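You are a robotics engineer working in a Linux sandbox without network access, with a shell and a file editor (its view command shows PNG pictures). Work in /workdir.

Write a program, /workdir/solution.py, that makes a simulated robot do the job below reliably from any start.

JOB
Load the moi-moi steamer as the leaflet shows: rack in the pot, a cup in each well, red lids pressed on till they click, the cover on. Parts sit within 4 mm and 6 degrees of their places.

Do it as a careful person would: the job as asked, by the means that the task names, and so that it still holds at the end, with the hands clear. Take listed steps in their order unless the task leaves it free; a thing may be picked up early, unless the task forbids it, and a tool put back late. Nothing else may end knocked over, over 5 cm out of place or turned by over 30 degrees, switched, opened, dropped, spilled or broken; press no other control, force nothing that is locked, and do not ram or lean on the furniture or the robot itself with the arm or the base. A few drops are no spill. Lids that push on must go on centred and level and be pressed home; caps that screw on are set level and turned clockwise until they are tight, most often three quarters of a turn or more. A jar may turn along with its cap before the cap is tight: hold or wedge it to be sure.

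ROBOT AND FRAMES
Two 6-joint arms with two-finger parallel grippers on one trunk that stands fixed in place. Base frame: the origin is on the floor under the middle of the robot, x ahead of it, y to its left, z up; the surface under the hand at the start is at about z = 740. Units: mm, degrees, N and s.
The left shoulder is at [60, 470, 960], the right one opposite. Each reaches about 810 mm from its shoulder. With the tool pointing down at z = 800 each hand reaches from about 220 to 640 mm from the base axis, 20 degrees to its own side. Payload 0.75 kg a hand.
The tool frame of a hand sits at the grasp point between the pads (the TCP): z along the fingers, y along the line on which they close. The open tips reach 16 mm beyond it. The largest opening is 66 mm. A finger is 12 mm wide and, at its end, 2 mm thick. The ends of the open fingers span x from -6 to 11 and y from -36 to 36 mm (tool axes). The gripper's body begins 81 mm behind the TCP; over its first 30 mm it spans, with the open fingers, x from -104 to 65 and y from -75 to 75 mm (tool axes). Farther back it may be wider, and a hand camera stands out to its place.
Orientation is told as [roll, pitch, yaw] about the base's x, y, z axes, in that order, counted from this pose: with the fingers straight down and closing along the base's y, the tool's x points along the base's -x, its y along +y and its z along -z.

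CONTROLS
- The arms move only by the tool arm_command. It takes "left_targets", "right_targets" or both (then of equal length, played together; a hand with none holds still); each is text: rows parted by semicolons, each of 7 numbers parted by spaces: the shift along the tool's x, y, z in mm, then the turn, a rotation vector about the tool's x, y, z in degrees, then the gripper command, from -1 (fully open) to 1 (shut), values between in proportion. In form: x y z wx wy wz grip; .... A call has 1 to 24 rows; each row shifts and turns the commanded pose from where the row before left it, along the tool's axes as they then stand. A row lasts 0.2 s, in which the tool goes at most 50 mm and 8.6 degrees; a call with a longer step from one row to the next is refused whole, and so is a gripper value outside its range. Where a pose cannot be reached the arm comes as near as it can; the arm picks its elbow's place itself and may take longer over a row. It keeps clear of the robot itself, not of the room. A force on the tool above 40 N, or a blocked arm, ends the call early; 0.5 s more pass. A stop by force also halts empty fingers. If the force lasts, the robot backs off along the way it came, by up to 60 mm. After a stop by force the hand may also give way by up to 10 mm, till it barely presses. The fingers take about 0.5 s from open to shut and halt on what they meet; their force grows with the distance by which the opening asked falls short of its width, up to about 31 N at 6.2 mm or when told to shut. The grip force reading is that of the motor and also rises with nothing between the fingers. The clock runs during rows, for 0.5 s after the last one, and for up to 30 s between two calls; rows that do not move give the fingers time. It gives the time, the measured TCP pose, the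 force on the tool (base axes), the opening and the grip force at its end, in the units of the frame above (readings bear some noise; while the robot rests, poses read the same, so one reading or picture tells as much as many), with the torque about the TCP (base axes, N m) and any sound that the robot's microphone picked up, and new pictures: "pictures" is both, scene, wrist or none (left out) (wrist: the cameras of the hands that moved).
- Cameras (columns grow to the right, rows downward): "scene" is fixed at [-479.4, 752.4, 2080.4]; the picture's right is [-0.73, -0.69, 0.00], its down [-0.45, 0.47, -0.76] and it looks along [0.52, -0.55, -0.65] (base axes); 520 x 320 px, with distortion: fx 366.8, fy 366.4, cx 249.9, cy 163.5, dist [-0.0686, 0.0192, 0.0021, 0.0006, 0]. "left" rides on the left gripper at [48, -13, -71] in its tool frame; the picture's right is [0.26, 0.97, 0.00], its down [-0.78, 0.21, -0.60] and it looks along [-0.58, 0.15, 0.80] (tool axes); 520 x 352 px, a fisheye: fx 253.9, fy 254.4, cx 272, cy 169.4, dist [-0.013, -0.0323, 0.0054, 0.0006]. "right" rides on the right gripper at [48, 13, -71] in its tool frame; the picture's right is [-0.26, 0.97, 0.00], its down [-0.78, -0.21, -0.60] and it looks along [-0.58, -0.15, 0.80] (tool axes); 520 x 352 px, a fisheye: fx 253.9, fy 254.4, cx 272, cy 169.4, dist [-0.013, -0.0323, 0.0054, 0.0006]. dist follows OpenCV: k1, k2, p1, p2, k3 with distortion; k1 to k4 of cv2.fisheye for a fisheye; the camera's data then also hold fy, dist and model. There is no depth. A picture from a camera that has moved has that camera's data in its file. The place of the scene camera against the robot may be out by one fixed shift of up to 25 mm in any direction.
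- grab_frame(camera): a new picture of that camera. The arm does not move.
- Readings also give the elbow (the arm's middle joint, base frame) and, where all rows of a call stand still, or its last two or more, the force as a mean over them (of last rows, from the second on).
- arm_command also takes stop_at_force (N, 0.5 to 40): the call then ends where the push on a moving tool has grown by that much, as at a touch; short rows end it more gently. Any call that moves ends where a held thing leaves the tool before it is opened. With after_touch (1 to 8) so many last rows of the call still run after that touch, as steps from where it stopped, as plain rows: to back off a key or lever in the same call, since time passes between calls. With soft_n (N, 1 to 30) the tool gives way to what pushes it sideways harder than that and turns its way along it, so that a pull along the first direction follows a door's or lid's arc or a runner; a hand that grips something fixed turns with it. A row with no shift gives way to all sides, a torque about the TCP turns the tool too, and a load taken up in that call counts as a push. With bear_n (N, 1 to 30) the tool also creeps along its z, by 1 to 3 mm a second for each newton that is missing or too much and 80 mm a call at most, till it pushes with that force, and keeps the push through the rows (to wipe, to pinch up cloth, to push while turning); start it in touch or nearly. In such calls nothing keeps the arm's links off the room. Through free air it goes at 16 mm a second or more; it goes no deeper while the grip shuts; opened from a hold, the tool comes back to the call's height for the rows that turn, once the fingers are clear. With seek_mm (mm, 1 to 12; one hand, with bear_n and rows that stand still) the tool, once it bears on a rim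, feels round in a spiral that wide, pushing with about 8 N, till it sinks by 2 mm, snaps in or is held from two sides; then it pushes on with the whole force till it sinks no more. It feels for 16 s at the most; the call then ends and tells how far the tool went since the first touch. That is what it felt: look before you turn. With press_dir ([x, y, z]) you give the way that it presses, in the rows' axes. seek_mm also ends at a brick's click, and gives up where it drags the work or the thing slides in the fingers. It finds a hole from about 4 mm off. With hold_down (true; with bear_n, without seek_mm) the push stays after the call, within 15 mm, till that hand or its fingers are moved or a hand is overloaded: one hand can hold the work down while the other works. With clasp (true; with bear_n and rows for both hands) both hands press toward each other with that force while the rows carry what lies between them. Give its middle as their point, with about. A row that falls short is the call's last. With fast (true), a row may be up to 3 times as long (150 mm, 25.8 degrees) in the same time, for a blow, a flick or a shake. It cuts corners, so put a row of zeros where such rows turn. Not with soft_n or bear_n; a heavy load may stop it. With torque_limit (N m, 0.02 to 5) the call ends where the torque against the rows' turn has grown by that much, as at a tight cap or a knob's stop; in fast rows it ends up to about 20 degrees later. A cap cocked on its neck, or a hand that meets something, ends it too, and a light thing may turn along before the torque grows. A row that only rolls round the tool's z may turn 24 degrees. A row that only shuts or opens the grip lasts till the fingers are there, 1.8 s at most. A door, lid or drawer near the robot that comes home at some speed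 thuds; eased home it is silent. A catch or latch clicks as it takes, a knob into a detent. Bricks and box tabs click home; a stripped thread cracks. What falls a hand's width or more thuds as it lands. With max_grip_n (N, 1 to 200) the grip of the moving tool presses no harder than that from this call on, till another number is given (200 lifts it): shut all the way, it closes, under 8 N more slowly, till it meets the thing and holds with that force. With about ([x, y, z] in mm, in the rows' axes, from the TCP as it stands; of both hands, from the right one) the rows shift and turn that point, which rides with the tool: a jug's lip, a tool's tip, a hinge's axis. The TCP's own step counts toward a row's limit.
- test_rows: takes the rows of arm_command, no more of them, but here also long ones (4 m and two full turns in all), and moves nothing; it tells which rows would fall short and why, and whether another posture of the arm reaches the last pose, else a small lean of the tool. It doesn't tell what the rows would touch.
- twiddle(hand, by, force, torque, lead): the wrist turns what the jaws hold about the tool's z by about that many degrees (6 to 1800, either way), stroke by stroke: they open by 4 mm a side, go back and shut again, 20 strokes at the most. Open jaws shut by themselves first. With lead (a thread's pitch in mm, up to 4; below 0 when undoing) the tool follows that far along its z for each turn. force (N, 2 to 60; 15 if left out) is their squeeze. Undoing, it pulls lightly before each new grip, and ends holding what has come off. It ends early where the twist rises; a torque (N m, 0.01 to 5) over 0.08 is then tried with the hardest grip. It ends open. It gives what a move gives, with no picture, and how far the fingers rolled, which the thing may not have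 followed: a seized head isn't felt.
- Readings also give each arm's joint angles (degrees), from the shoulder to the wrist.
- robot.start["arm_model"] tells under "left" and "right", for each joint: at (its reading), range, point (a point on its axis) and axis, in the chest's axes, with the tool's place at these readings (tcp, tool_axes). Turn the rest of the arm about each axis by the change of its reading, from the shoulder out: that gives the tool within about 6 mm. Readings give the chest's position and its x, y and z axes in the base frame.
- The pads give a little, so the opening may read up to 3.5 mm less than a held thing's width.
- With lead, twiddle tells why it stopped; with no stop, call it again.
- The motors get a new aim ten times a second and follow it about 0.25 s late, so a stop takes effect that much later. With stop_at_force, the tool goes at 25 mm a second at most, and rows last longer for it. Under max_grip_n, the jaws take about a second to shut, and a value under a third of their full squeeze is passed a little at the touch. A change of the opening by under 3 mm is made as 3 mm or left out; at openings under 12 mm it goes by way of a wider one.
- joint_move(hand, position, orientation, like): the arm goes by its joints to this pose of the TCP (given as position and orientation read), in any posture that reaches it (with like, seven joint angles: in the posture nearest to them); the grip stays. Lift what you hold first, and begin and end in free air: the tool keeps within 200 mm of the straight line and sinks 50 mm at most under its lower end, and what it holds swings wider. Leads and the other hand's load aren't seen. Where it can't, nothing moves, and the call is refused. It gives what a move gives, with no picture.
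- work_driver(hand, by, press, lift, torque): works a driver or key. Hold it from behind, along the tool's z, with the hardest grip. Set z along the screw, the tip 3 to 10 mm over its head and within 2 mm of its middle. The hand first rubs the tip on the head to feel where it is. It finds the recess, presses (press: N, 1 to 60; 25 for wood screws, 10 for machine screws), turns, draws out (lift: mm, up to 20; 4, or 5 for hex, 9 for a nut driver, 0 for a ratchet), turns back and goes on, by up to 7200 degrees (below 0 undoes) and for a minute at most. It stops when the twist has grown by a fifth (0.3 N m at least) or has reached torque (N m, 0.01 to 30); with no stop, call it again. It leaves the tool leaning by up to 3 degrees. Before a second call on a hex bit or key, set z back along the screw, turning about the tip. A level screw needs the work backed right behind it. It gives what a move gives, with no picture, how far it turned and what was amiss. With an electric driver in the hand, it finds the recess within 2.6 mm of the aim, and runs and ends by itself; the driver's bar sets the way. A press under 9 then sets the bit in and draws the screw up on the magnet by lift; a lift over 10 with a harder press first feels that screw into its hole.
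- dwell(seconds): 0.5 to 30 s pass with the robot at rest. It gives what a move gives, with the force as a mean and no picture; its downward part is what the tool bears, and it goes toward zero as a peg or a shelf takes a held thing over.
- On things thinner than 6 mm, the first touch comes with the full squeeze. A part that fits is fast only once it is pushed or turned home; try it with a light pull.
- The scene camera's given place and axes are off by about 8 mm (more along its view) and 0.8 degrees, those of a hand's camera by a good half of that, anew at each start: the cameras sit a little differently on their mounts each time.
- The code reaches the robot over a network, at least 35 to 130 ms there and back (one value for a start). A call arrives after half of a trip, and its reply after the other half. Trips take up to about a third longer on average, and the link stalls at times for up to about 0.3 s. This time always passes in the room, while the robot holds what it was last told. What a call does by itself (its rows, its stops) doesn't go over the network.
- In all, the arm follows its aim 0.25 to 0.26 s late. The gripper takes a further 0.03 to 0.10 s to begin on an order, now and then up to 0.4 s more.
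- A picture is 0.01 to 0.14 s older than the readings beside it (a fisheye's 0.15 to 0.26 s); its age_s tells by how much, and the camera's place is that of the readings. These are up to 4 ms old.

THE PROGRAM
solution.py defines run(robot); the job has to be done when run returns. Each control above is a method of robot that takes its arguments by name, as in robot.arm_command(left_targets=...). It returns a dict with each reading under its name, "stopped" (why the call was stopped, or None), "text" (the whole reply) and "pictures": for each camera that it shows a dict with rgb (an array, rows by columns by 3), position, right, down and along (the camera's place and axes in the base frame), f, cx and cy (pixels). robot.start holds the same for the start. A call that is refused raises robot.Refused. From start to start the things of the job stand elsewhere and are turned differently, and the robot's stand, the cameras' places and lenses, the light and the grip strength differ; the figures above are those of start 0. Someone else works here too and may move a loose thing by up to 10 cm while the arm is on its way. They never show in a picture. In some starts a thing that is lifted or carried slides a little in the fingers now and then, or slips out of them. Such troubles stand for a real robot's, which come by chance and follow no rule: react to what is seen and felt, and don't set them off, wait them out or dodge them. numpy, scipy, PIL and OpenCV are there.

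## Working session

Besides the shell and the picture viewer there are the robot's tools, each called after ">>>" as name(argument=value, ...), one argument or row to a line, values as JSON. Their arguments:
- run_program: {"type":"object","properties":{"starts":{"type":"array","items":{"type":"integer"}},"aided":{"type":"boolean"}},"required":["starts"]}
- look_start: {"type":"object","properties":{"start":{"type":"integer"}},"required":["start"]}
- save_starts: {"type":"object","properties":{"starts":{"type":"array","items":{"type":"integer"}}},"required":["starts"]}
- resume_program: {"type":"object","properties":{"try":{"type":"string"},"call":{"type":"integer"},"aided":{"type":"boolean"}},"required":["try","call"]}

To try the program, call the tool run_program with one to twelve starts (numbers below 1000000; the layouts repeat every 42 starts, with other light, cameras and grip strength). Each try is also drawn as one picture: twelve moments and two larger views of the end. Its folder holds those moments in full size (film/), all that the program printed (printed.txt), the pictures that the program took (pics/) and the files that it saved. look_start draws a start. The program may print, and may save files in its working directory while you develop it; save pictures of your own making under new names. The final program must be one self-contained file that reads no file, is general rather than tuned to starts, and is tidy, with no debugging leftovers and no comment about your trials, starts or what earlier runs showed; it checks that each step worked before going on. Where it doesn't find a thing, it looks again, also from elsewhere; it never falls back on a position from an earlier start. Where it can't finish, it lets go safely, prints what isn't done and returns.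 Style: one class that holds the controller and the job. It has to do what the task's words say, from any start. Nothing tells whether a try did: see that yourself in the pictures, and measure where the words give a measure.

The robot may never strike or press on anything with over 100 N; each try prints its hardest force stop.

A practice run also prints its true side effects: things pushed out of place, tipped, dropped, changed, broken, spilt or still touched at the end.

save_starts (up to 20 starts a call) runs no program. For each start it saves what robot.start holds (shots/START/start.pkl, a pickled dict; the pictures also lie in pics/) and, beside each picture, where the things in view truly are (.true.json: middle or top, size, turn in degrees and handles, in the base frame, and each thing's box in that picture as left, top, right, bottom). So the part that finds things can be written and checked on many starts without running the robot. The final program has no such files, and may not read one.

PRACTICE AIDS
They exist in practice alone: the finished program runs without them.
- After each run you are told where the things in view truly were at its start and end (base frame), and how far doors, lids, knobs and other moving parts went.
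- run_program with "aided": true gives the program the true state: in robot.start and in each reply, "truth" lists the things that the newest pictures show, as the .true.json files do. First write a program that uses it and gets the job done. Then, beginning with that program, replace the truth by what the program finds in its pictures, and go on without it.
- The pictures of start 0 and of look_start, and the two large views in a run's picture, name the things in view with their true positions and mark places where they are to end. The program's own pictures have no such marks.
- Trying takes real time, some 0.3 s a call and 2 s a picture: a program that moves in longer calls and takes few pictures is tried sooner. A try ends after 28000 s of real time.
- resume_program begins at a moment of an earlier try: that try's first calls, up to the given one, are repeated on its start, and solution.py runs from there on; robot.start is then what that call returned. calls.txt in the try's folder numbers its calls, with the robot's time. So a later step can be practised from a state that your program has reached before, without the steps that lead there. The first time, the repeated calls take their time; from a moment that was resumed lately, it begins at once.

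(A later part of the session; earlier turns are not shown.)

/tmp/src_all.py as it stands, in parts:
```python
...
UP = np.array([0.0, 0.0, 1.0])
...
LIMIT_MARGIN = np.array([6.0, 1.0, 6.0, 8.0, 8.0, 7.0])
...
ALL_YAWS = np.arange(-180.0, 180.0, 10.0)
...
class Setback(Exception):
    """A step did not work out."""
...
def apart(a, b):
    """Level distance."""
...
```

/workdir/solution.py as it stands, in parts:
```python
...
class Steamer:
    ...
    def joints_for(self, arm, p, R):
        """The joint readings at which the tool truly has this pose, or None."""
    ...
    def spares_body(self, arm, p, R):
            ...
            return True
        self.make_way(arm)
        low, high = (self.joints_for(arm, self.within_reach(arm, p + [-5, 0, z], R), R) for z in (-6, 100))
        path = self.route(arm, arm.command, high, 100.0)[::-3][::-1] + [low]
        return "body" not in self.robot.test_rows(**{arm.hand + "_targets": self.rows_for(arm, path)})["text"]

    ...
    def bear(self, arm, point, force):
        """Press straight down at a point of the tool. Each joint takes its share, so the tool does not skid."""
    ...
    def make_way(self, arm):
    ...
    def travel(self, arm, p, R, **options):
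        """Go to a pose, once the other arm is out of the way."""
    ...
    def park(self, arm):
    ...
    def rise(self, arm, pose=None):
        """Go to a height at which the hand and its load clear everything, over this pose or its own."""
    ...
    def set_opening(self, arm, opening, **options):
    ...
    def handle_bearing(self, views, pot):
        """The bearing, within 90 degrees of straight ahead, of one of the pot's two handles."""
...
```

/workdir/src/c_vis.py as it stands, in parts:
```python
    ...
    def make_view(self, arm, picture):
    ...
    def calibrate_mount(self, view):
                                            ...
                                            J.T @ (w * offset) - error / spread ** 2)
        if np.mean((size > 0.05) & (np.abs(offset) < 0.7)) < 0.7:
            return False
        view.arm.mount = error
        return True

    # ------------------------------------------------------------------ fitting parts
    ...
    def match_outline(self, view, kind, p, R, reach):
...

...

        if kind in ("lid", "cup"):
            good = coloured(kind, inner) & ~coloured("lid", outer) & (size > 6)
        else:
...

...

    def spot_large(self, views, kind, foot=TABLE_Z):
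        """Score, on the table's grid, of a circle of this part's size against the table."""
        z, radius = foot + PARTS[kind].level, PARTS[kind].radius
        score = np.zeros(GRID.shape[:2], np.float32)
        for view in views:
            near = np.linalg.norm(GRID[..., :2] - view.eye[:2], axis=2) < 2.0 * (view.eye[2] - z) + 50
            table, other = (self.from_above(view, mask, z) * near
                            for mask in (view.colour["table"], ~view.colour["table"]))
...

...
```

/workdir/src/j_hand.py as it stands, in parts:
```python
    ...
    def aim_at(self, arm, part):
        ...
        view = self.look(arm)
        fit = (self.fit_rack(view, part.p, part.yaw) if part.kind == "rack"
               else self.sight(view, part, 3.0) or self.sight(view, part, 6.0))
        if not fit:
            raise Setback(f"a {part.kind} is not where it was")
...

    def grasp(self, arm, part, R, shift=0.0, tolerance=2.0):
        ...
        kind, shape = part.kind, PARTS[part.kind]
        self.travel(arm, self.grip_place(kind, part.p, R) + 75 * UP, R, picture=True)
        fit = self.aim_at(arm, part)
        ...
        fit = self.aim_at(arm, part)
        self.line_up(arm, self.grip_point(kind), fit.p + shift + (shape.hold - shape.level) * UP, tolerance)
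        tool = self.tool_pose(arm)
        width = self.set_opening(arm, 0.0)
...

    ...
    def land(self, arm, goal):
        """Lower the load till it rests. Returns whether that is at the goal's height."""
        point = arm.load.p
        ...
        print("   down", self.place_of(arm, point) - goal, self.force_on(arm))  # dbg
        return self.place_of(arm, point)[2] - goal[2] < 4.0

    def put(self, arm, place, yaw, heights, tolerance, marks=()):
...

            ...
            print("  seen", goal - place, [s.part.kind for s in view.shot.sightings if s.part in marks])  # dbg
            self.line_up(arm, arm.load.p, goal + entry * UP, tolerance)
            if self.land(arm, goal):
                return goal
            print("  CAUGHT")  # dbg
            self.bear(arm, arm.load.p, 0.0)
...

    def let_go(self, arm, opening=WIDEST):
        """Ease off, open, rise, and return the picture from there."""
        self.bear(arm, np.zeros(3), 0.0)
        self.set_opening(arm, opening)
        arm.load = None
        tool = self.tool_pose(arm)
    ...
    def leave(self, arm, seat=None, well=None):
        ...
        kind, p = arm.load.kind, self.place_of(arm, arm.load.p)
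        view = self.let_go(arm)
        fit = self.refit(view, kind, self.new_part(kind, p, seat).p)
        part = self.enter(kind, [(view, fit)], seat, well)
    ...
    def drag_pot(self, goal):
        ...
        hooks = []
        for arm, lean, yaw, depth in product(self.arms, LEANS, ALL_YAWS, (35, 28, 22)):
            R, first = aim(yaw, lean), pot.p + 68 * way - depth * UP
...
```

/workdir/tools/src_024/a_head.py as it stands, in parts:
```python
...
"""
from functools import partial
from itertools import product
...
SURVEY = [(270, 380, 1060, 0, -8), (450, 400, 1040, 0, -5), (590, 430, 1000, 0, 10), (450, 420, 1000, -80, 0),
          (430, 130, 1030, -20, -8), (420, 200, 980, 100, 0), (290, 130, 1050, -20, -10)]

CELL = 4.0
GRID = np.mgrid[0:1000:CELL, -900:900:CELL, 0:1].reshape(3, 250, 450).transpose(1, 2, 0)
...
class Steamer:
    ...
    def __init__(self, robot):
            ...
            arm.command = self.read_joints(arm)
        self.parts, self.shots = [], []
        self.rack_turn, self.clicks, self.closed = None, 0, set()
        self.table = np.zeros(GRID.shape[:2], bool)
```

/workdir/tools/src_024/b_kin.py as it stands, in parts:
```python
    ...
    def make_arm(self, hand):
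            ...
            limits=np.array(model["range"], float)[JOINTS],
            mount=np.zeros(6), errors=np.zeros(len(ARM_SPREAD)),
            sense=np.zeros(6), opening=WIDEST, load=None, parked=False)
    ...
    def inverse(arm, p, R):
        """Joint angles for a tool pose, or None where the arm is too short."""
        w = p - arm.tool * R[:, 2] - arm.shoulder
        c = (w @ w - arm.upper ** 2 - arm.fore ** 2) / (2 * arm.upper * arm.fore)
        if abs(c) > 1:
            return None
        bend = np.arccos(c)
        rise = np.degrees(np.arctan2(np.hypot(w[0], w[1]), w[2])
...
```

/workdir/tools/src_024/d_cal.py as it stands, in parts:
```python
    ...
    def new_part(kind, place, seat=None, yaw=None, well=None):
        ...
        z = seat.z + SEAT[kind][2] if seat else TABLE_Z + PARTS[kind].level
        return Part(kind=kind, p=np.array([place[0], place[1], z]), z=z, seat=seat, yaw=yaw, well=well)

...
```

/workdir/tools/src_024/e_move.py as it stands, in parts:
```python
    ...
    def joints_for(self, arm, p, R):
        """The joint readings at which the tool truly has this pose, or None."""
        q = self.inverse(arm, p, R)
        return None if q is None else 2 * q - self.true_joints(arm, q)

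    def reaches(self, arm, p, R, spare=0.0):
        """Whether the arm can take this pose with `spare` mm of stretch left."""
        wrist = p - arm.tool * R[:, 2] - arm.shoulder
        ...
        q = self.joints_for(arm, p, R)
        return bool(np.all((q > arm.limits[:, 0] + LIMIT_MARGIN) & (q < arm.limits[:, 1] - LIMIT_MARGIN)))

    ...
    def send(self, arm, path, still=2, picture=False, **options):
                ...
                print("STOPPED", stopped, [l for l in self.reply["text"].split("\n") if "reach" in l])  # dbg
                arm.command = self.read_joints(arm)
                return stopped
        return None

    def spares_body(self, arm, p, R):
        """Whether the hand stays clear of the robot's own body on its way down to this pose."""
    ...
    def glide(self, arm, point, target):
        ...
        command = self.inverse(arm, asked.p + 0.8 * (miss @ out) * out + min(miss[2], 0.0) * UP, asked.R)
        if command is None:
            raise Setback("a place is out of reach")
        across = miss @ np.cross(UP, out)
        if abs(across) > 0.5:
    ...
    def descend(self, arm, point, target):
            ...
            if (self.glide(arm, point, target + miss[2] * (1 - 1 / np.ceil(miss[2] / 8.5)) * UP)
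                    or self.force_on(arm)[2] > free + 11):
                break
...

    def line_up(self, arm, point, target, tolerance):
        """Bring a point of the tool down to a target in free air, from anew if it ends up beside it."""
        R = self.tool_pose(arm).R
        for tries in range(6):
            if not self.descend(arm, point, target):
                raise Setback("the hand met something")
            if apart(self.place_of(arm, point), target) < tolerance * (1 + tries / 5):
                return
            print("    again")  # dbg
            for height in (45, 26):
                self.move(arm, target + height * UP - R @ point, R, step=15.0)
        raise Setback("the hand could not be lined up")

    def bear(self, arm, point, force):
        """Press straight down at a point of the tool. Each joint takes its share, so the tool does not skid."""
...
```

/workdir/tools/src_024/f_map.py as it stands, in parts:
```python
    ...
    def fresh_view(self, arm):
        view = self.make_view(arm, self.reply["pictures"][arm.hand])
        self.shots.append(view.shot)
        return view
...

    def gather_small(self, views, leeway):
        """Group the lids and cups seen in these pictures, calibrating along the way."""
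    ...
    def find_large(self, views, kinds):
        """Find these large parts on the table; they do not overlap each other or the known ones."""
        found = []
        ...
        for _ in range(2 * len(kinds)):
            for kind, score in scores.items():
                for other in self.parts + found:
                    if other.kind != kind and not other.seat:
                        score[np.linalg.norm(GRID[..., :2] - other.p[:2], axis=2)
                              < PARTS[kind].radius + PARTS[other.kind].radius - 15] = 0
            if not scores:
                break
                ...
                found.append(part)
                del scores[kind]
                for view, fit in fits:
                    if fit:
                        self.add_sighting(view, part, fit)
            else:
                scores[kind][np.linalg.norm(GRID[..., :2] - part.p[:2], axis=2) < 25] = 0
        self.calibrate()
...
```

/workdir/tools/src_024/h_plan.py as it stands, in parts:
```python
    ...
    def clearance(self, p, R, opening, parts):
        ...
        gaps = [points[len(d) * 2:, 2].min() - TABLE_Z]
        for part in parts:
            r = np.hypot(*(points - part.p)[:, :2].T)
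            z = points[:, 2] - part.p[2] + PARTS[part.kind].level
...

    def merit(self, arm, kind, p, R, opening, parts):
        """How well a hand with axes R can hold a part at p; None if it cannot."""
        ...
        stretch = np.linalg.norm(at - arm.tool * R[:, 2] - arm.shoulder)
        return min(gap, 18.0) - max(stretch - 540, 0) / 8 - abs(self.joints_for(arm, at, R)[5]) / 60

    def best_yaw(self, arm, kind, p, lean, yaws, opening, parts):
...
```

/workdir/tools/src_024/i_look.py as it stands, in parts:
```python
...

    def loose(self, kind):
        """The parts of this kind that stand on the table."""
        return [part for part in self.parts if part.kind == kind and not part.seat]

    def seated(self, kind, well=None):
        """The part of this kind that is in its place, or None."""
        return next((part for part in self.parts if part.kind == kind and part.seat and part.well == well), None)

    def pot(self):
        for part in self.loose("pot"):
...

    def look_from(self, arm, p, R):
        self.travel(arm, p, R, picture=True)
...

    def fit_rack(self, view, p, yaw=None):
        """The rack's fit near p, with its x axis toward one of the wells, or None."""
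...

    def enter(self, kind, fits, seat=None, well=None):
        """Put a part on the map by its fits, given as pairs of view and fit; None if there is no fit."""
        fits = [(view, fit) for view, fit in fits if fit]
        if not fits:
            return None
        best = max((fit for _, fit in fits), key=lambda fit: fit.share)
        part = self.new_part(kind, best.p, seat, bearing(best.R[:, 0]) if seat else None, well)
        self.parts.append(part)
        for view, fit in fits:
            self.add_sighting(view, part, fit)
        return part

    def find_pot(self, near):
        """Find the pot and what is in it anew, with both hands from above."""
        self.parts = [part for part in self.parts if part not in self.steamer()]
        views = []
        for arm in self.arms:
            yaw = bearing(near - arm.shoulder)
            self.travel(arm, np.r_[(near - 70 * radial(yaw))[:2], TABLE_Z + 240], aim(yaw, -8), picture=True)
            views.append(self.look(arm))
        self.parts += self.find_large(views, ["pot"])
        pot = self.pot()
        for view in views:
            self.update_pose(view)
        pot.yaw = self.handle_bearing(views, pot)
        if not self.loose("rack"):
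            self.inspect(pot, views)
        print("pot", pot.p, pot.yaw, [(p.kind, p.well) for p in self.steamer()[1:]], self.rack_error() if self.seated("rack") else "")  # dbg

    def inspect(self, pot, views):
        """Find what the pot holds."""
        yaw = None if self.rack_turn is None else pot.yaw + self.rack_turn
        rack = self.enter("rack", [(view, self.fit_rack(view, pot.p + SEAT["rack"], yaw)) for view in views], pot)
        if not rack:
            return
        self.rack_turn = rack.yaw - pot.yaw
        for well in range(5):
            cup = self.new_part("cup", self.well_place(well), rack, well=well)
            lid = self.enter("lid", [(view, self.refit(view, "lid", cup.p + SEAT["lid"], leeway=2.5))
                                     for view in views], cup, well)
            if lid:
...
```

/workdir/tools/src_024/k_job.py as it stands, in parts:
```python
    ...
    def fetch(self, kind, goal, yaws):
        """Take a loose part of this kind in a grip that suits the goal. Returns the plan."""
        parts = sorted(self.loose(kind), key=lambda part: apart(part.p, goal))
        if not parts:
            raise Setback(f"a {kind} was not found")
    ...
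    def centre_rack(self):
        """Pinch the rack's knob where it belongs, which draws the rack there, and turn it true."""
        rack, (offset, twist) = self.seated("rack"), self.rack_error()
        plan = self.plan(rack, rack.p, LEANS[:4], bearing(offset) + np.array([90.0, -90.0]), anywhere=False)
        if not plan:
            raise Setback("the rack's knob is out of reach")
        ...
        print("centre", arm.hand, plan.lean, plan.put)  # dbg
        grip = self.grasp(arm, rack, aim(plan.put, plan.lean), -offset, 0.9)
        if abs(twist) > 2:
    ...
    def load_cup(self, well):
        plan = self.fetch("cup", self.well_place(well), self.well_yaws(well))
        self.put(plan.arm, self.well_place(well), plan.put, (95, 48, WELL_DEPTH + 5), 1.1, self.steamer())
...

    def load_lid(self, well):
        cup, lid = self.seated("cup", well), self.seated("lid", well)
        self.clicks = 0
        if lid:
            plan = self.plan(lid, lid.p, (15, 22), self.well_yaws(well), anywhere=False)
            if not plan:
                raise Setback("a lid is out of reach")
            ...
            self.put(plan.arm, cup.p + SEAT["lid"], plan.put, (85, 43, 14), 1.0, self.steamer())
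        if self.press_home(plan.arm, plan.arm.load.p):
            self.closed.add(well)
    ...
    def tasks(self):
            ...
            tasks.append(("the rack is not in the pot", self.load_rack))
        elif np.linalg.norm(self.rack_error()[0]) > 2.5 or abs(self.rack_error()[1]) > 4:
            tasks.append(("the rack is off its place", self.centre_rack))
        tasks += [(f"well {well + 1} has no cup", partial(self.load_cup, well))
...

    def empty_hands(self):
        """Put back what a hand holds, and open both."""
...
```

View /workdir/view/a.png

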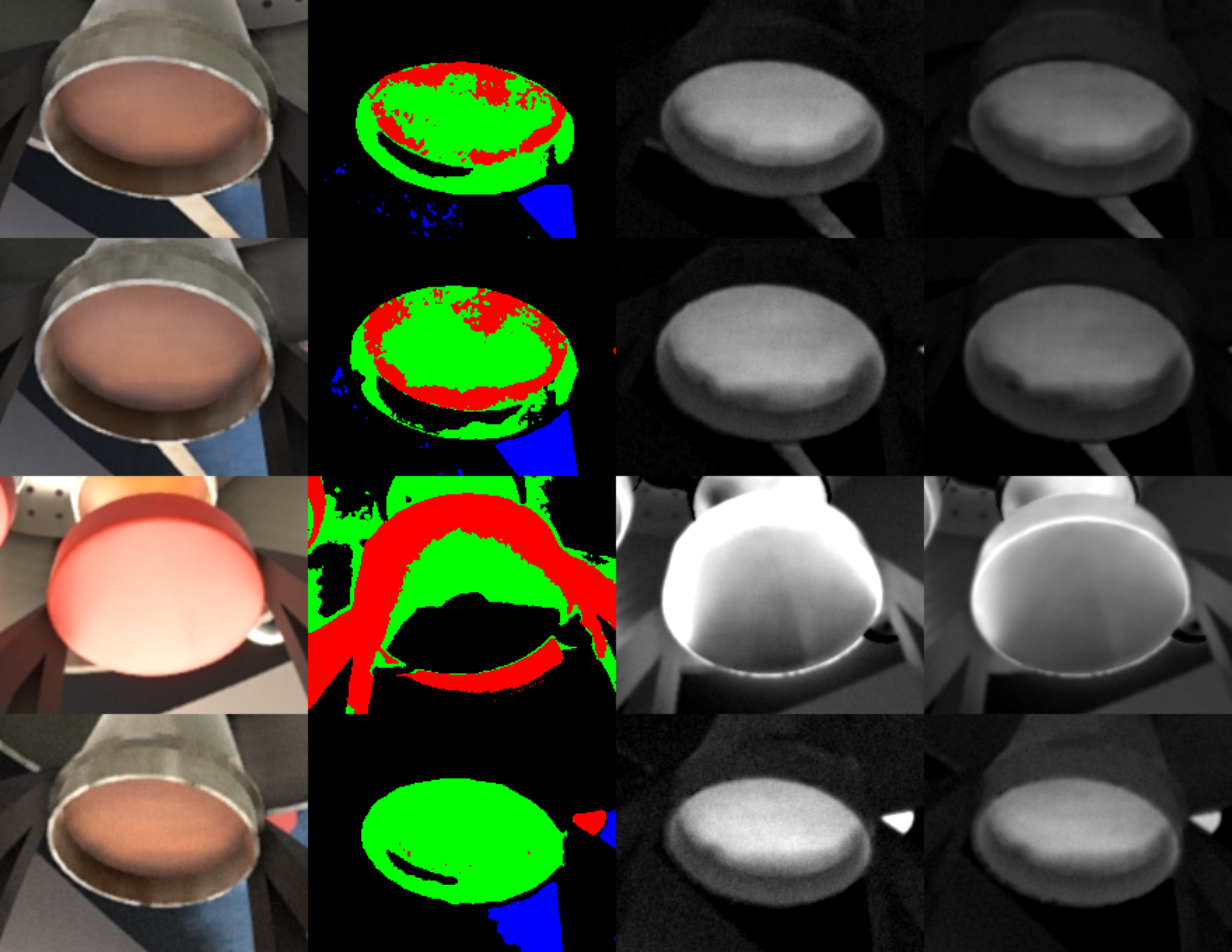

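```bash
cd /workdir; cat > tools/edit.py <<'EOF'
def sub(f,a,b,n=1):
    s=open('/workdir/src/'+f).read(); assert s.count(a)>=1,(f,a); s=s.replace(a,b) if n==0 else s.replace(a,b,n); open('/workdir/src/'+f,'w').write(s)
def between(f,a,b,new):
    s=open('/workdir/src/'+f).read(); i=s.index(a); j=s.index(b,i) if b else len(s); open('/workdir/src/'+f,'w').write(s[:i]+new+s[j:])
EOF
python3 - <<'EOF'
exec(open('tools/edit.py').read())
sub('c_vis.py','''            good = coloured(kind, inner) & ~coloured("lid", outer) & (size > 6)''',
'''            # A sheen can make the batter look as red as a lid.
            good = (coloured(kind, inner) | coloured("lid", inner)) & ~coloured("lid", outer) & (size > 6)''')

# kinematics: total inverse
sub('b_kin.py','"""Joint angles for a tool pose, or None where the arm is too short."""','"""Joint angles for a tool pose; the arm is stretched toward one that is too far."""')
sub('b_kin.py','''        c = (w @ w - arm.upper ** 2 - arm.fore ** 2) / (2 * arm.upper * arm.fore)
        if abs(c) > 1:
            return None
''','''        c = np.clip((w @ w - arm.upper ** 2 - arm.fore ** 2) / (2 * arm.upper * arm.fore), -1, 1)
''')
sub('e_move.py','''        """The joint readings at which the tool truly has this pose, or None."""
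        q = self.inverse(arm, p, R)
        return None if q is None else 2 * q - self.true_joints(arm, q)''','''        """The joint readings at which the tool truly has this pose."""
        q = self.inverse(arm, p, R)
        return 2 * q - self.true_joints(arm, q)''')
sub('e_move.py','''        if command is None:
            raise Setback("a place is out of reach")
''','')
sub('e_move.py','''        """Whether the arm can take this pose with `spare` mm of stretch left."""''','''        """Whether the arm can take this pose, and rise from it, with a bent wrist and `spare` mm left."""''')
sub('e_move.py','''        return bool(np.all((q > arm.limits[:, 0] + LIMIT_MARGIN) & (q < arm.limits[:, 1] - LIMIT_MARGIN)))''',
'''        bend = q[4] * np.sin(np.radians(max(abs(q[3]), 90.0)))
        return bend > 13 and np.all((q > arm.limits[:, 0] + LIMIT_MARGIN) & (q < arm.limits[:, 1] - LIMIT_MARGIN))''')
sub('e_move.py','''                arm.command = self.read_joints(arm)
                return stopped''','''                arm.command = self.read_joints(arm)
                if "left the tool" in stopped:
                    arm.load = None
                    raise Setback("a part slipped from the fingers")
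                return stopped''')
between('e_move.py','    def line_up','    def bear','''    def line_up(self, arm, point, target, tolerance):
        """Bring a point of the tool down to a target, from anew if it ends beside it; False if it meets something."""
        R = self.tool_pose(arm).R
        for tries in range(6):
            if not self.descend(arm, point, target):
                return False
            if apart(self.place_of(arm, point), target) < tolerance * (1 + tries / 5):
                return True
            print("    again")  # dbg
            for height in (45, 26):
                self.move(arm, target + height * UP - R @ point, R, step=15.0)
        raise Setback("the hand could not be lined up")

''')
sub('e_move.py','> free + 11','> free + 9')
EOF
grep -h "down \[" runs/024_*/dbg.txt | python3 -c "
import sys,re,numpy as np
z=[np.array(re.search(r'\[(.*?)\]',l)[1].split(),float) for l in sys.stdin]; z=np.array(z)
print(np.sort(z[:,2])[[0,1,2,len(z)//2]], np.sort(z[:,2])[-22:]); print(np.sort(np.hypot(z[:,0],z[:,1]))[-12:])"
grep -h "^survey" runs/024_*/dbg.txt | awk '{print NF-1}' | sort -n | uniq -c | tr '\n' ';'; grep -h -m1 "^survey" runs/024_*/dbg.txt | awk '{print NF-1}' | tr '\n' ' '; grep -h "^pot" runs/024_*/dbg.txt | grep -o "(array.*" | tr -d 'arynp.flot()' >/dev/null;  grep -h "^pot" runs/024_*/dbg.txt | grep -o "array.*" | cut -c1-50 | tr '\n' ' '
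```

```text
[-3.5  -1.76 -1.51  0.5 ] [ 1.2   1.2   1.23  1.32  1.43  1.47  1.6   1.68  1.71  1.74  1.89  1.91
  1.98  2.    2.07  2.17  6.12 11.66 11.78 11.88 11.89 12.15]
[2.06494552 2.07634294 2.10667985 2.41304787 2.65753645 2.69364066
 2.9378904  3.45013043 3.5309064  4.25621898 4.78657498 5.17604096]
      1 2;      4 3;      1 4;      5 9;      1 11;     17 13;13 13 13 13 13 13 13 13 13 13 13 13 array([-1.16,  0.36, -0.  ]), np.float64(1.1487658 array([-1.14, -1.35, -0.  ]), np.float64(1.4348662 array([ 2.38, -0.73, -0.  ]), np.float64(1.4880062 array([ 1.98, -1.21, -0.  ]), np.float64(1.9003169 array([ 1.14, -0.55, -0.  ]), np.float64(2.0542576 array([ 1.51, -0.32, -0.  ]), np.float64(0.9933314 array([ 1.35,  0.54, -0.  ]), np.float64(-0.032147 array([ 1.29,  0.69, -0.  ]), np.float64(-0.375289 array([ 0.1 , -0.35, -0.  ]), np.float64(-0.739984 array([ 0.02, -0.43, -0.  ]), np.float64(-1.229469 array([-0.09, -0.39, -0.  ]), np.float64(-1.229359 array([ 0.86, -1.86, -0.  ]), np.float64(0.1027609 array([-0.04, -1.58, -0.  ]), np.float64(-0.967982 array([ 1.07, -0.89, -0.  ]), np.float64(-0.636260 array([ 1.11, -0.08, -0.  ]), np.float64(-1.335706 array([ 1.15, -0.04, -0.  ]), np.float64(-0.874728 array([ 1.18, -0.  , -0.  ]), np.float64(-1.402907 array([ 0.07,  0.96, -0.  ]), np.float64(-0.279174 array([ 0.03, -0.79, -0.  ]), np.float64(0.4131396 array([-0.26, -0.14, -0.  ]), np.float64(0.5096863 array([ 0.57, -0.24, -0.  ]), np.float64(-0.294278 array([ 1.03, -1.02, -0.  ]), np.float64(0.3266391 array([ 1.04, -1.03, -0.  ]), np.float64(-0.914059 array([ 1.48, -2.7 , -0.  ]), np.float64(-1.396371 array([ 0.46, -1.13, -0.  ]), np.float64(-1.549240 array([ 0.15, -0.18, -0.  ]), np.float64(1.0566934 array([ 0.34, -0.49, -0.  ]), np.float64(0.9300253 array([ 1.83, -0.98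, -0.  ]), np.float64(-0.164194 array([ 1.68, -1.12, -0.  ]), np.float64(-1.496411 array([ 1.42, -1.45, -0.  ]), np.float64(-1.228352 array([ 1.16, -1.13, -0.  ]), np.float64(-1.562228 array([ 2.32, -1.71, -0.  ]), np.float64(-3.260935 array([-0.18, -0.07, -0.  ]), np.float64(-1.588201 array([-0.51, -0.3 , -0.  ]), np.float64(-1.608086 array([-0.53, -0.25, -0.  ]), np.float64(-1.411376 
```

```bash
cd /workdir; grep -h -A8 "^centre" runs/024_*/dbg.txt | grep -v miss | cut -c1-140; python3 - <<'EOF'
exec(open('tools/edit.py').read())
sub('a_head.py','from functools import partial','from contextlib import suppress\nfrom functools import partial')
sub('a_head.py','''          (430, 130, 1030, -20, -8), (420, 200, 980, 100, 0), (290, 130, 1050, -20, -10)]
''','''          (430, 130, 1030, -20, -8), (420, 200, 980, 100, 0), (290, 130, 1050, -20, -10)]
SURVEY_SHIFTS = [(0, 0, 0, 0, 0), (35, -35, 0, 20, 0), (20, 35, 0, -20, 0)]
''')
sub('a_head.py','''        self.parts, self.shots = [], []
        self.rack_turn, self.clicks, self.closed = None, 0, set()
''','''        self.parts, self.shots, self.tries = [], [], []
        self.sweeps, self.clicks, self.closed = 0, 0, set()
        self.rack_turn, self.rack_slack = None, 2.5
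''')
sub('b_kin.py','mount=np.zeros(6), errors','mount=np.zeros(6), mounted=False, errors')
sub('c_vis.py','''        if np.mean((size > 0.05) & (np.abs(offset) < 0.7)) < 0.7:
            return False
        view.arm.mount = error
        return True
''','''        if np.mean((size > 0.05) & (np.abs(offset) < 0.7)) > 0.7:
            view.arm.mount, view.arm.mounted = error, True
''')
sub('c_vis.py','def spot_large(self, views, kind, foot=TABLE_Z):','def spot_large(self, views, kind):')
sub('c_vis.py','z, radius = foot + PARTS','z, radius = TABLE_Z + PARTS')
sub('d_cal.py','''        return Part(kind=kind, p=np.array([place[0], place[1], z]), z=z, seat=seat, yaw=yaw, well=well)''',
'''        return Part(kind=kind, p=np.array([place[0], place[1], z]), z=z, seat=seat, yaw=yaw, well=well,
                    placed=bool(seat))''')
sub('f_map.py','''        view = self.make_view(arm, self.reply["pictures"][arm.hand])
''','''        picture = self.reply["pictures"][arm.hand]
        if not arm.mounted and arm.opening == WIDEST:
            self.calibrate_mount(self.make_view(arm, picture))
        view = self.make_view(arm, picture)
''')
between('f_map.py','        """Find these large parts on the table;','        for view in views:\n            self.update_pose(view)\n        scores','''        """Find these large parts on the table; they do not overlap each other."""
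        found = []
''')
sub('f_map.py','''            for kind, score in scores.items():
                for other in self.parts + found:
                    if other.kind != kind and not other.seat:
                        score[np.linalg.norm(GRID[..., :2] - other.p[:2], axis=2)
                              < PARTS[kind].radius + PARTS[other.kind].radius - 15] = 0
''','')
sub('f_map.py','''                del scores[kind]
''','''                del scores[kind]
                for other, score in scores.items():
                    score[off_line(GRID, part.p, part.p) < PARTS[kind].radius + PARTS[other].radius - 15] = 0
''')
sub('f_map.py','scores[kind][np.linalg.norm(GRID[..., :2] - part.p[:2], axis=2) < 25] = 0','scores[kind][off_line(GRID, part.p, part.p) < 25] = 0')
sub('f_map.py','''    def gather_small(''','''    def seek(self, view, kind, p):
        """Fit a part near p, with more doubt if it is not found at once."""
        return self.refit(view, kind, p, 3.0) or self.refit(view, kind, p, 6.0, leeway=4.5)

    def gather_small(''')
sub('h_plan.py','''        return min(gap, 18.0) - max(stretch - 540, 0) / 8 - abs(self.joints_for(arm, at, R)[5]) / 60
''','''        roll = abs(self.joints_for(arm, at, R)[5])
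        repeats = sum(axes[:, 1] @ R[:, 1] > 0.7 for axes in self.tries_at(p))
        return min(gap, 18.0) - max(stretch - 540, 0) / 8 - roll / 60 - 10 * repeats
''')
sub('h_plan.py','''    def merit(''','''    def tries_at(self, p):
        """The tool's axes in the earlier tries to take a part from this place."""
        return [R for place, R in self.tries if apart(place, p) < 15]

    def merit(''')

between('i_look.py','    def loose','    def pot(self)','''    def loose(self, kind):
        """The parts of this kind that are not in their places."""
        return [part for part in self.parts if part.kind == kind and not part.placed]

    def seated(self, kind, well=None):
        """The part of this kind that is in its place, or None."""
        return next((part for part in self.parts if part.kind == kind and part.placed and part.well == well), None)

''')
between('i_look.py','    def look_from','    def fit_rack','''    def sweep(self):
        """Pictures of the whole table by both hands, each time from other places."""
        views = []
        for arm in self.arms:
            for x, y, z, yaw, lean in np.add(SURVEY, SURVEY_SHIFTS[self.sweeps % len(SURVEY_SHIFTS)]):
                self.travel(arm, np.array([x, y * arm.side, z], float), aim(yaw * arm.side, lean), picture=True)
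                views.append(self.fresh_view(arm))
            if not self.sweeps:
                self.gather_small(views[-len(SURVEY):], 15.0)
        self.sweeps += 1
        return views

    def survey(self):
        """Map the table anew. If a part is missing, look again from elsewhere."""
        views = []
        for _ in range(2):
            views += self.sweep()
            self.take_stock(views)
            if all(sum(part.kind == kind for part in self.parts) >= PARTS[kind].count for kind in PARTS):
                break

    def take_stock(self, views):
        """Find all parts in these pictures of the table, then look into the pot."""
        steamer = [part for part in self.steamer() if part.kind != "cover"]
        small = self.gather_small(views, 3.0)
        self.parts = self.find_large(views, ["pot", "rack", "cover"])
        covered = len(self.closed) == 5 and not self.loose("cover")
        if covered:
            self.parts = steamer
        self.parts += [part for part in small if apart(part.p, self.pot().p) > PARTS["pot"].radius + 15]
        self.table = sum(self.from_above(view, view.colour["table"], TABLE_Z) for view in views) > 0.9
        self.table &= GRID[..., 0] > 140
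        for part in self.parts:
            self.table |= off_line(GRID, part.p, part.p) < PARTS[part.kind].radius + 12
        print("survey", " ".join(f"{p.kind}({p.p[0]:.0f},{p.p[1]:.0f})" for p in self.parts))  # dbg
        if covered:
            self.find_cover()
        elif not self.loose("rack") or apart(self.pot().p, STATION) < 60:
            self.find_pot(self.pot().p)

    def look(self, arm):
        """Take in the newest picture and calibrate on the known parts that it shows."""
        view = self.fresh_view(arm)
        hidden = [part.seat for part in self.parts if part.kind in ("lid", "cover")]
        for part in self.parts:
            if part not in hidden and (part.placed or not part.seat):
                holes = part.kind == "rack" and part.placed
                fit = self.refit(view, part.kind, part.p, 4.0, turn(2, part.yaw if holes else 0.0), holes=holes)
                if fit:
                    self.add_sighting(view, part, fit)
        self.calibrate(1)
        self.update_pose(view)
        return view

    def look_down_on(self, p):
        """A picture from above this place by each hand."""
        views = []
        for arm in self.arms:
            yaw = bearing(p - arm.shoulder) + SURVEY_SHIFTS[(self.sweeps - 1) % len(SURVEY_SHIFTS)][3]
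            self.travel(arm, np.r_[(p - 70 * radial(yaw))[:2], TABLE_Z + 240], aim(yaw, -8), picture=True)
            views.append(self.look(arm))
        return views

''')
between('i_look.py','    def enter',None,'''    def enter(self, kind, fits, seat=None, well=None):
        """Put a part on the map by its fits, given as pairs of view and fit; None if there is no fit."""
        fits = [(view, fit) for view, fit in fits if fit]
        if not fits:
            return None
        best = max((fit for _, fit in fits), key=lambda fit: fit.share)
        part = self.new_part(kind, best.p, seat, bearing(best.R[:, 0]) if seat else None, well)
        if seat and kind == "lid":
            part.placed = well in self.closed
        elif seat and kind != "rack":
            off = best.p - (self.well_place(well) if kind == "cup" else seat.p + SEAT[kind])
            part.placed = np.hypot(*off[:2]) < 4.5 and abs(off[2]) < 5 and tilt_of(best.R) < 6
            print("  seat", kind, off, round(tilt_of(best.R), 1), round(best.share, 2), part.placed)  # dbg
        self.parts.append(part)
        if seat and not part.placed:
            part.p = best.p
        else:
            for view, fit in fits:
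                self.add_sighting(view, part, fit)
        return part

    def find_pot(self, near):
        """Find the pot and what is in it anew."""
        self.parts = [part for part in self.parts if part not in self.steamer()]
        views = self.look_down_on(near)
        self.parts += self.find_large(views, ["pot"])
        pot = self.pot()
        for view in views:
            self.update_pose(view)
        pot.yaw = self.handle_bearing(views, pot)
        if not self.loose("rack"):
            self.inspect(pot, views)
        print("pot", pot.p, pot.yaw, [(p.kind, p.well) for p in self.steamer()[1:]], self.rack_error() if self.seated("rack") else "")  # dbg

    def inspect(self, pot, views):
        """Find what the pot holds. A lid hides its cup, and many lids may hide the rack."""
        yaw = None if self.rack_turn is None else pot.yaw + self.rack_turn
        rack = self.enter("rack", [(view, self.fit_rack(view, pot.p + SEAT["rack"], yaw)) for view in views], pot)
        if not rack:
            if not self.closed:
                return
            rack = self.new_part("rack", pot.p, pot, yaw)
            self.parts.append(rack)
        self.rack_turn = rack.yaw - pot.yaw
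        for well in range(5):
            cup = self.new_part("cup", self.well_place(well), rack, well=well)
            lids = [(view, self.seek(view, "lid", cup.p + SEAT["lid"])) for view in views]
            if self.enter("lid", lids, cup, well) or well in self.closed:
                self.parts.append(cup)
            else:
                self.enter("cup", [(view, self.seek(view, "cup", cup.p)) for view in views], rack, well)
        self.calibrate()

    def find_cover(self):
        """Find the cover on the pot, where it hides the lids."""
        pot = self.pot()
        views = self.look_down_on(pot.p)
        if not any(s.part.kind == "lid" for view in views for s in view.shot.sightings):
            self.enter("cover", [(view, self.seek(view, "cover", pot.p + SEAT["cover"])) for view in views], pot)
''')

sub('j_hand.py','''        fit = (self.fit_rack(view, part.p, part.yaw) if part.kind == "rack"
               else self.sight(view, part, 3.0) or self.sight(view, part, 6.0))
''','''        fit = self.fit_rack(view, part.p, part.yaw) if part.kind == "rack" else self.seek(view, part.kind, part.p)
''')
sub('j_hand.py','''        self.travel(arm, self.grip_place(kind, part.p, R) + 75''','''        self.tries.append((part.p, R))
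        self.travel(arm, self.grip_place(kind, part.p, R) + 75''')
sub('j_hand.py','''        self.line_up(arm, self.grip_point(kind), fit.p + shift + (shape.hold - shape.level) * UP, tolerance)
''','''        if not self.line_up(arm, self.grip_point(kind), fit.p + shift + (shape.hold - shape.level) * UP, tolerance):
            raise Setback("the hand met something")
''')
sub('j_hand.py','''        """Lower the load till it rests. Returns whether that is at the goal's height."""''','''        """Lower the load till it rests. Returns how far above the goal that is."""''')
sub('j_hand.py','- goal[2] < 4.0','- goal[2]')
sub('j_hand.py','''            self.line_up(arm, arm.load.p, goal + entry * UP, tolerance)
            if self.land(arm, goal):
                return goal
''','''            if self.line_up(arm, arm.load.p, goal + entry * UP, tolerance) and self.land(arm, goal) < 2 + tolerance:
                return
''')
between('j_hand.py','    def let_go','        arm.load = None\n        tool','''    def let_go(self, arm, opening=WIDEST):
        """Ease off, open, rise, and return the picture from there."""
        self.bear(arm, np.zeros(3), 0.0)
        self.set_opening(arm, opening)
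''')
sub('j_hand.py','fit = self.refit(view, kind, self.new_part(kind, p, seat).p)','fit = self.seek(view, kind, self.new_part(kind, p, seat).p)')
sub('j_hand.py','(35, 28, 22)','(35, 28, 22, 16)')

sub('k_job.py','parts = sorted(self.loose(kind), key=lambda part: apart(part.p, goal))',
 'parts = sorted(self.loose(kind),\n                       key=lambda part: (not part.seat, len(self.tries_at(part.p)) // 2, apart(part.p, goal)))')
sub('k_job.py','        for part in parts:\n            plan','        for part in parts[:1] if parts[0].seat else parts:\n            plan')
sub('k_job.py','''        rack, (offset, twist) = self.seated("rack"), self.rack_error()
''','''        rack, (offset, twist) = self.seated("rack"), self.rack_error()
        self.rack_slack = min(self.rack_slack + 0.5, 4.0)
''')
sub('k_job.py','''        grip = self.grasp(arm, rack''','''        self.make_way(arm)
        arm.opening = 34.0
        grip = self.grasp(arm, rack''')
sub('k_job.py','''        self.let_go(arm)
        self.find_pot(rack.p)''','''        self.let_go(arm, 34.0)
        self.find_pot(rack.p)''')
sub('k_job.py','        self.make_way(arm)\n        arm.opening = 34.0','        arm.opening = 34.0')
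between('k_job.py','    def load_lid','        if self.press_home','''    def load_lid(self, well):
        cup = self.seated("cup", well)
        plan = self.fetch("lid", cup.p + SEAT["lid"], self.well_yaws(well))
        self.clicks = 0
        self.put(plan.arm, cup.p + SEAT["lid"], plan.put, (85, 43, 14), 1.0, self.steamer())
''')
between('k_job.py','        elif np.linalg.norm(self.rack_error','            tasks.append(("the rack is off','''        elif np.linalg.norm(self.rack_error()[0]) > self.rack_slack or abs(self.rack_error()[1]) > 1.5 * self.rack_slack:
''')
sub('k_job.py','''        plan = self.fetch("cup", self.well_place(well), self.well_yaws(well))''','''        self.rack_slack = max(self.rack_slack, 3.2)
        plan = self.fetch("cup", self.well_place(well), self.well_yaws(well))''')
between('k_job.py','    def empty_hands',None,'''    def empty_hand(self, arm):
        """Put back what the hand holds, or else lower it till it rests, and open the hand."""
        if arm.load:
            with suppress(Setback):
                self.set_down(arm, arm.load.home, arm.load.yaw)
        if arm.load:
            self.land(arm, self.new_part(arm.load.kind, self.place_of(arm, arm.load.p)).p)
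            self.let_go(arm)
        if arm.opening < WIDEST:
            self.rise(arm)
            self.set_opening(arm, WIDEST)

    def work(self):
        for arm in self.arms:
            self.calibrate_mount(self.make_view(arm, self.robot.start["pictures"][arm.hand]))
        setbacks, mapped = 0, False
        for _ in range(60):
            if not self.tasks() or setbacks > 9:
                break
            try:
                if not mapped:
                    for arm in self.arms:
                        self.empty_hand(arm)
                    self.survey()
                    mapped = True
                elif apart(self.pot().p, STATION) > 32 and len(self.closed) < 5:
                    self.bring_pot()
                else:
                    self.tasks()[0][1]()
            except (Setback, self.robot.Refused) as trouble:
                print("Setback:", trouble)
                setbacks, mapped = setbacks + 1, False
        for arm in self.arms:
            with suppress(Setback, self.robot.Refused):
                self.empty_hand(arm)
                self.park(arm)
        undone = "; ".join(text for text, _ in self.tasks())
        print(f"Not done: {undone}" if undone else "The steamer is loaded.")
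''')
EOF
grep -n "sight(\|look_from\|empty_hands" src/*; tools/build.sh; python3 -m pyflakes solution.py 2>&1 | head
```

```text
centre right 15 67.83392364159927
  aim [ 0.57  0.53 -0.6 ] 0.51 0.3 6
  aim [ 0.32  0.41 -0.62] 0.51 0.2 5
--
centre right 15 55.175103924058305
  aim [ 0.2   1.13 -0.23] 0.41 0.2 4
  aim [ 0.04  0.62 -0.07] 0.43 0.1 3
    again
--
centre right 15 22.403452985511237
  aim [ 0.39 -1.53  0.91] 0.26 0.2 6
  aim [ 0.21 -0.95  0.57] 0.29 0.2 5
  grip [-1.86  2.87  0.13] 19.1 30.7
--
centre right 15 28.66383031850939
  aim [ 0.33  0.5  -0.05] 0.23 0.2 7
  aim [-0.11  0.35  0.08] 0.26 0.3 7
    again
--
centre right 15 55.98660611052209
  aim [ 1.84  0.91 -1.81] 0.31 0.4 7
  aim [ 1.12  0.3  -1.39] 0.3 0.4 7
--
centre right 15 26.323626643060734
  aim [ 1.82 -3.33  2.23] 0.37 0.4 7
  aim [ 1.2  -2.65  1.87] 0.41 0.4 8
  grip [-1.84  2.5   0.3 ] 19.2 33.0
--
centre right 15 53.61756030460909
  aim [-0.71 -0.47  1.47] 0.35 0.2 6
  aim [-0.7  -0.28  0.96] 0.38 0.2 5
  grip [-2.39  1.86 -0.49] 19.2 33.6
1544 solution.py
python3.13: No module named pyflakes
```

```bash
cd /workdir; for f in runs/024_*/dbg.txt; do if grep -q "^centre" $f; then echo $f; grep "^pot\|^centre\|^fetch\|^Setb" $f | sed 's/^fetch \(\w*\).*/\1/; s/^pot \(\[[^]]*\]\) [^[]*\[.*\] (array(\(.*\)), np.float64(\(.....\).*/POT \1 \2 \3/' | tr '\n' ';' | cut -c1-900; echo; fi; done
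```

```text
runs/024_start1/dbg.txt
pot [326.55  -3.85 840.03] 6.0 [] ;rack;POT [326.35  -3.77 840.04] [ 2.38, -0.73, -0.  ] 1.488;cup;centre right 15 67.83392364159927;POT [325.92  -3.55 840.03] [ 1.98, -1.21, -0.  ] 1.900;cup;centre right 15 55.175103924058305;POT [326.4   -4.45 840.04] [ 1.14, -0.55, -0.  ] 2.054;cup;cup;cup;lid;lid;lid;lid;lid;POT [325.88  -3.71 840.  ] [ 1.51, -0.32, -0.  ] 0.993;cover;

runs/024_start2/dbg.txt
pot [326.23   7.31 840.02] -5.5 [] ;rack;POT [326.89   7.25 840.  ] [-0.04, -1.58, -0.  ] -0.96;cup;cup;cup;cup;cup;centre right 15 22.403452985511237;POT [327.11   7.65 839.97] [ 1.07, -0.89, -0.  ] -0.63;lid;lid;lid;lid;lid;Setback: the hand met something;POT [326.99   7.03 840.01] [ 1.11, -0.08, -0.  ] -1.33;lid;Setback: the hand met something;POT [326.94   6.76 839.98] [ 1.15, -0.04, -0.  ] -0.87;lid;Setback: the hand met something;POT [326.62   6.79 840.  ] [ 1.18, -0.  , -0.  ] -1.40;lid;Setback: the arm was stopped on its way;Setback: the arm was stopped on its way;Setback: the arm was stopped on its way;

runs/024_start6/dbg.txt
pot [332.51 -10.57 840.03] 10.0 [] ;rack;POT [332.07 -10.78 840.01] [ 1.04, -1.03, -0.  ] -0.91;cup;cup;cup;cup;cup;lid;lid;lid;lid;lid;POT [332.34 -10.43 839.98] [ 1.48, -2.7 , -0.  ] -1.39;centre right 15 28.66383031850939;POT [332.44 -10.06 840.01] [ 0.46, -1.13, -0.  ] -1.54;cover;

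runs/024_start8/dbg.txt
Setback: a lid is not where it was;pot [329.34  -7.17 840.03] 8.5 [] ;rack;POT [329.59  -7.88 840.01] [ 1.83, -0.98, -0.  ] -0.16;cup;cup;cup;cup;centre right 15 55.98660611052209;POT [329.53  -7.92 840.03] [ 1.68, -1.12, -0.  ] -1.49;cup;lid;lid;lid;lid;lid;Setback: a lid does not stand where it was set down;POT [329.48  -7.14 840.05] [ 1.42, -1.45, -0.  ] -1.22;cover;

runs/024_start9/dbg.txt
Setback: the load met something;Setback: a cup slipped from the fingers;pot [325.67 -14.33 840.01] -1.5 [] ;rack;POT [325.9  -14.08 840.02] [ 1.16, -1.13, -0.  ] -1.56;cup;cup;cup;centre right 15 26.323626643060734;POT [326.39 -14.36 840.01] [ 2.32, -1.71, -0.  ] -3.26;centre right 15 53.61756030460909;POT [326.51 -14.58 840.03] [-0.18, -0.07, -0.  ] -1.58;cup;cup;lid;lid;lid;lid;lid;Setback: a lid is not where it was;POT [327.   -14.69 840.02] [-0.51, -0.3 , -0.  ] -1.60;lid;POT [327.09 -14.52 840.01] [-0.53, -0.25, -0.  ] -1.41;cover;
```

```bash
cd /workdir; cat > tools/t31.py <<'EOF'
exec(open('tools/dev.py').read())
s=bare(start(0)); s.tries=[]; s.spares_body=lambda *a:True
for kind in ('lid','cup'):
    print(kind)
    for y in range(700,-1,-50):
        row=''
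        for x in range(180,820,40):
            p=np.array([x,y,TABLE_Z+PARTS[kind].level])
            n=[sum(s.merit(s.arms[0],kind,p,aim(yaw,lean),66,[]) is not None for yaw in ALL_YAWS) for lean in (15,22,33,43)]
            row+=' %3d'%n[0] if n[0] else '  %s'%('+2' if n[1] else '+3' if n[2] else '+4' if n[3] else ' .')
        print('%4d'%y,row)
EOF
python3 tools/t31.py; cat tools/t25.py | head -30
```

```text
lid
 700   25  26  28  28  33  32  33  33  33  34  23  15   3  +3  +4   .
 650   24  23  25  26  28  33  33  33  33  33  29  19  10  +2  +4   .
 600   16  22  24  25  26  30  33  33  33  34  34  22  13  +2  +3   .
 550    8  17  22  25  26  28  33  33  33  33  33  24  15   1  +3   .
 500   +2  14  22  24  26  28  32  32  33  33  33  25  16   4  +3  +4
 450   +2  12  21  24  26  28  32  33  33  33  33  25  16   5  +3  +4
 400    6  15  22  24  26  28  33  33  33  33  33  24  15   2  +3   .
 350   14  21  22  25  26  30  33  33  32  33  33  22  13  +2  +3   .
 300   24  24  24  26  28  33  32  33  33  33  30  19  10  +2  +3   .
 250   24  25  26  28  32  32  33  33  33  34  24  15   5  +3  +4   .
 200   26  28  28  33  32  33  33  33  33  29  19  11  +2  +3   .   .
 150   30  32  33  33  33  32  33  33  32  21  13   1  +3  +4   .   .
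 100   33  33  33  33  33  33  34  31  21  15   6  +3  +4   .   .   .
  50   33  33  33  33  33  33  27  20  14   6  +2  +3   .   .   .   .
   0   33  33  33  33  30  23  18  12   2  +3  +3   .   .   .   .   .
cup
 700   28  30  33  32  33  32  33  33  33  34  23  15   3  +3  +4   .
 650   26  27  29  32  32  33  33  33  33  33  29  19  10  +2  +3   .
 600   16  23  27  29  32  33  33  33  33  34  34  22  13  +2  +3   .
 550    9  18  27  27  30  32  33  33  33  33  33  24  15  +2  +3  +4
 500   +2  14  22  27  30  32  32  32  33  33  33  25  16   4  +3  +4
 450   +2  13  22  28  30  32  33  33  33  33  33  25  16   4  +3  +4
 400    8  17  24  28  30  33  33  33  33  33  33  24  15   2  +3  +4
 350   16  22  27  28  32  33  33  33  33  33  33  22  13  +2  +3  +4
 300   24  27  30  30  33  33  32  33  33  33  30  19  10  +2  +3   .
 250   27  28  31  32  33  32  33  33  33  34  24  15   5  +3  +4   .
 200   31  33  32  33  32  33  33  33  33  29  19  10  +2  +3   .   .
 150   33  32  33  33  33  32  33  33  32  21  13  +2  +3  +4   .   .
 100   33  33  33  33  33  33  34  31  21  15   6  +3  +4   .   .   .
  50   33  33  33  33  33  33  27  20  14   5  +2  +3   .   .   .   .
   0   33  33  33  33  30  23  18  11   2  +3  +3  +4   .   .   .   .
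exec(open('tools/dev.py').read())
s=bare(start(0))
def ok(px,py,yaw):
    pot=s.new_part('pot',(px,py),yaw=yaw); rack=s.new_part('rack',(px,py),pot,yaw+90); s.parts=[pot,rack]; s.rack_turn=90
    cups=[s.new_part('cup',s.well_place(k),rack,well=k) for k in range(5)]; lids=[s.new_part('lid',c.p,c,well=c.well) for c in cups]
    bad=''
    for a in s.arms:
        for k in range(5):
            for kind,p,others in(('cup',cups[k].p,cups[:k]),('lid',lids[k].p,[c for c in cups if c.well!=k]+lids[:k])):
                if not any(s.merit(a,kind,p,aim(y,l),PARTS[kind].width+8,[pot,rack]+others) is not None for y in s.well_yaws(k) for l in(15,22)): bad+=a.hand[0]+kind[0]+str(k)
    return bad
for px in range(285,380,20):
    print(px,' | '.join(','.join(ok(px,py,y)[:6] or '-' for y in(-20,-8,0,8,20)) for py in range(-40,41,20)))
```

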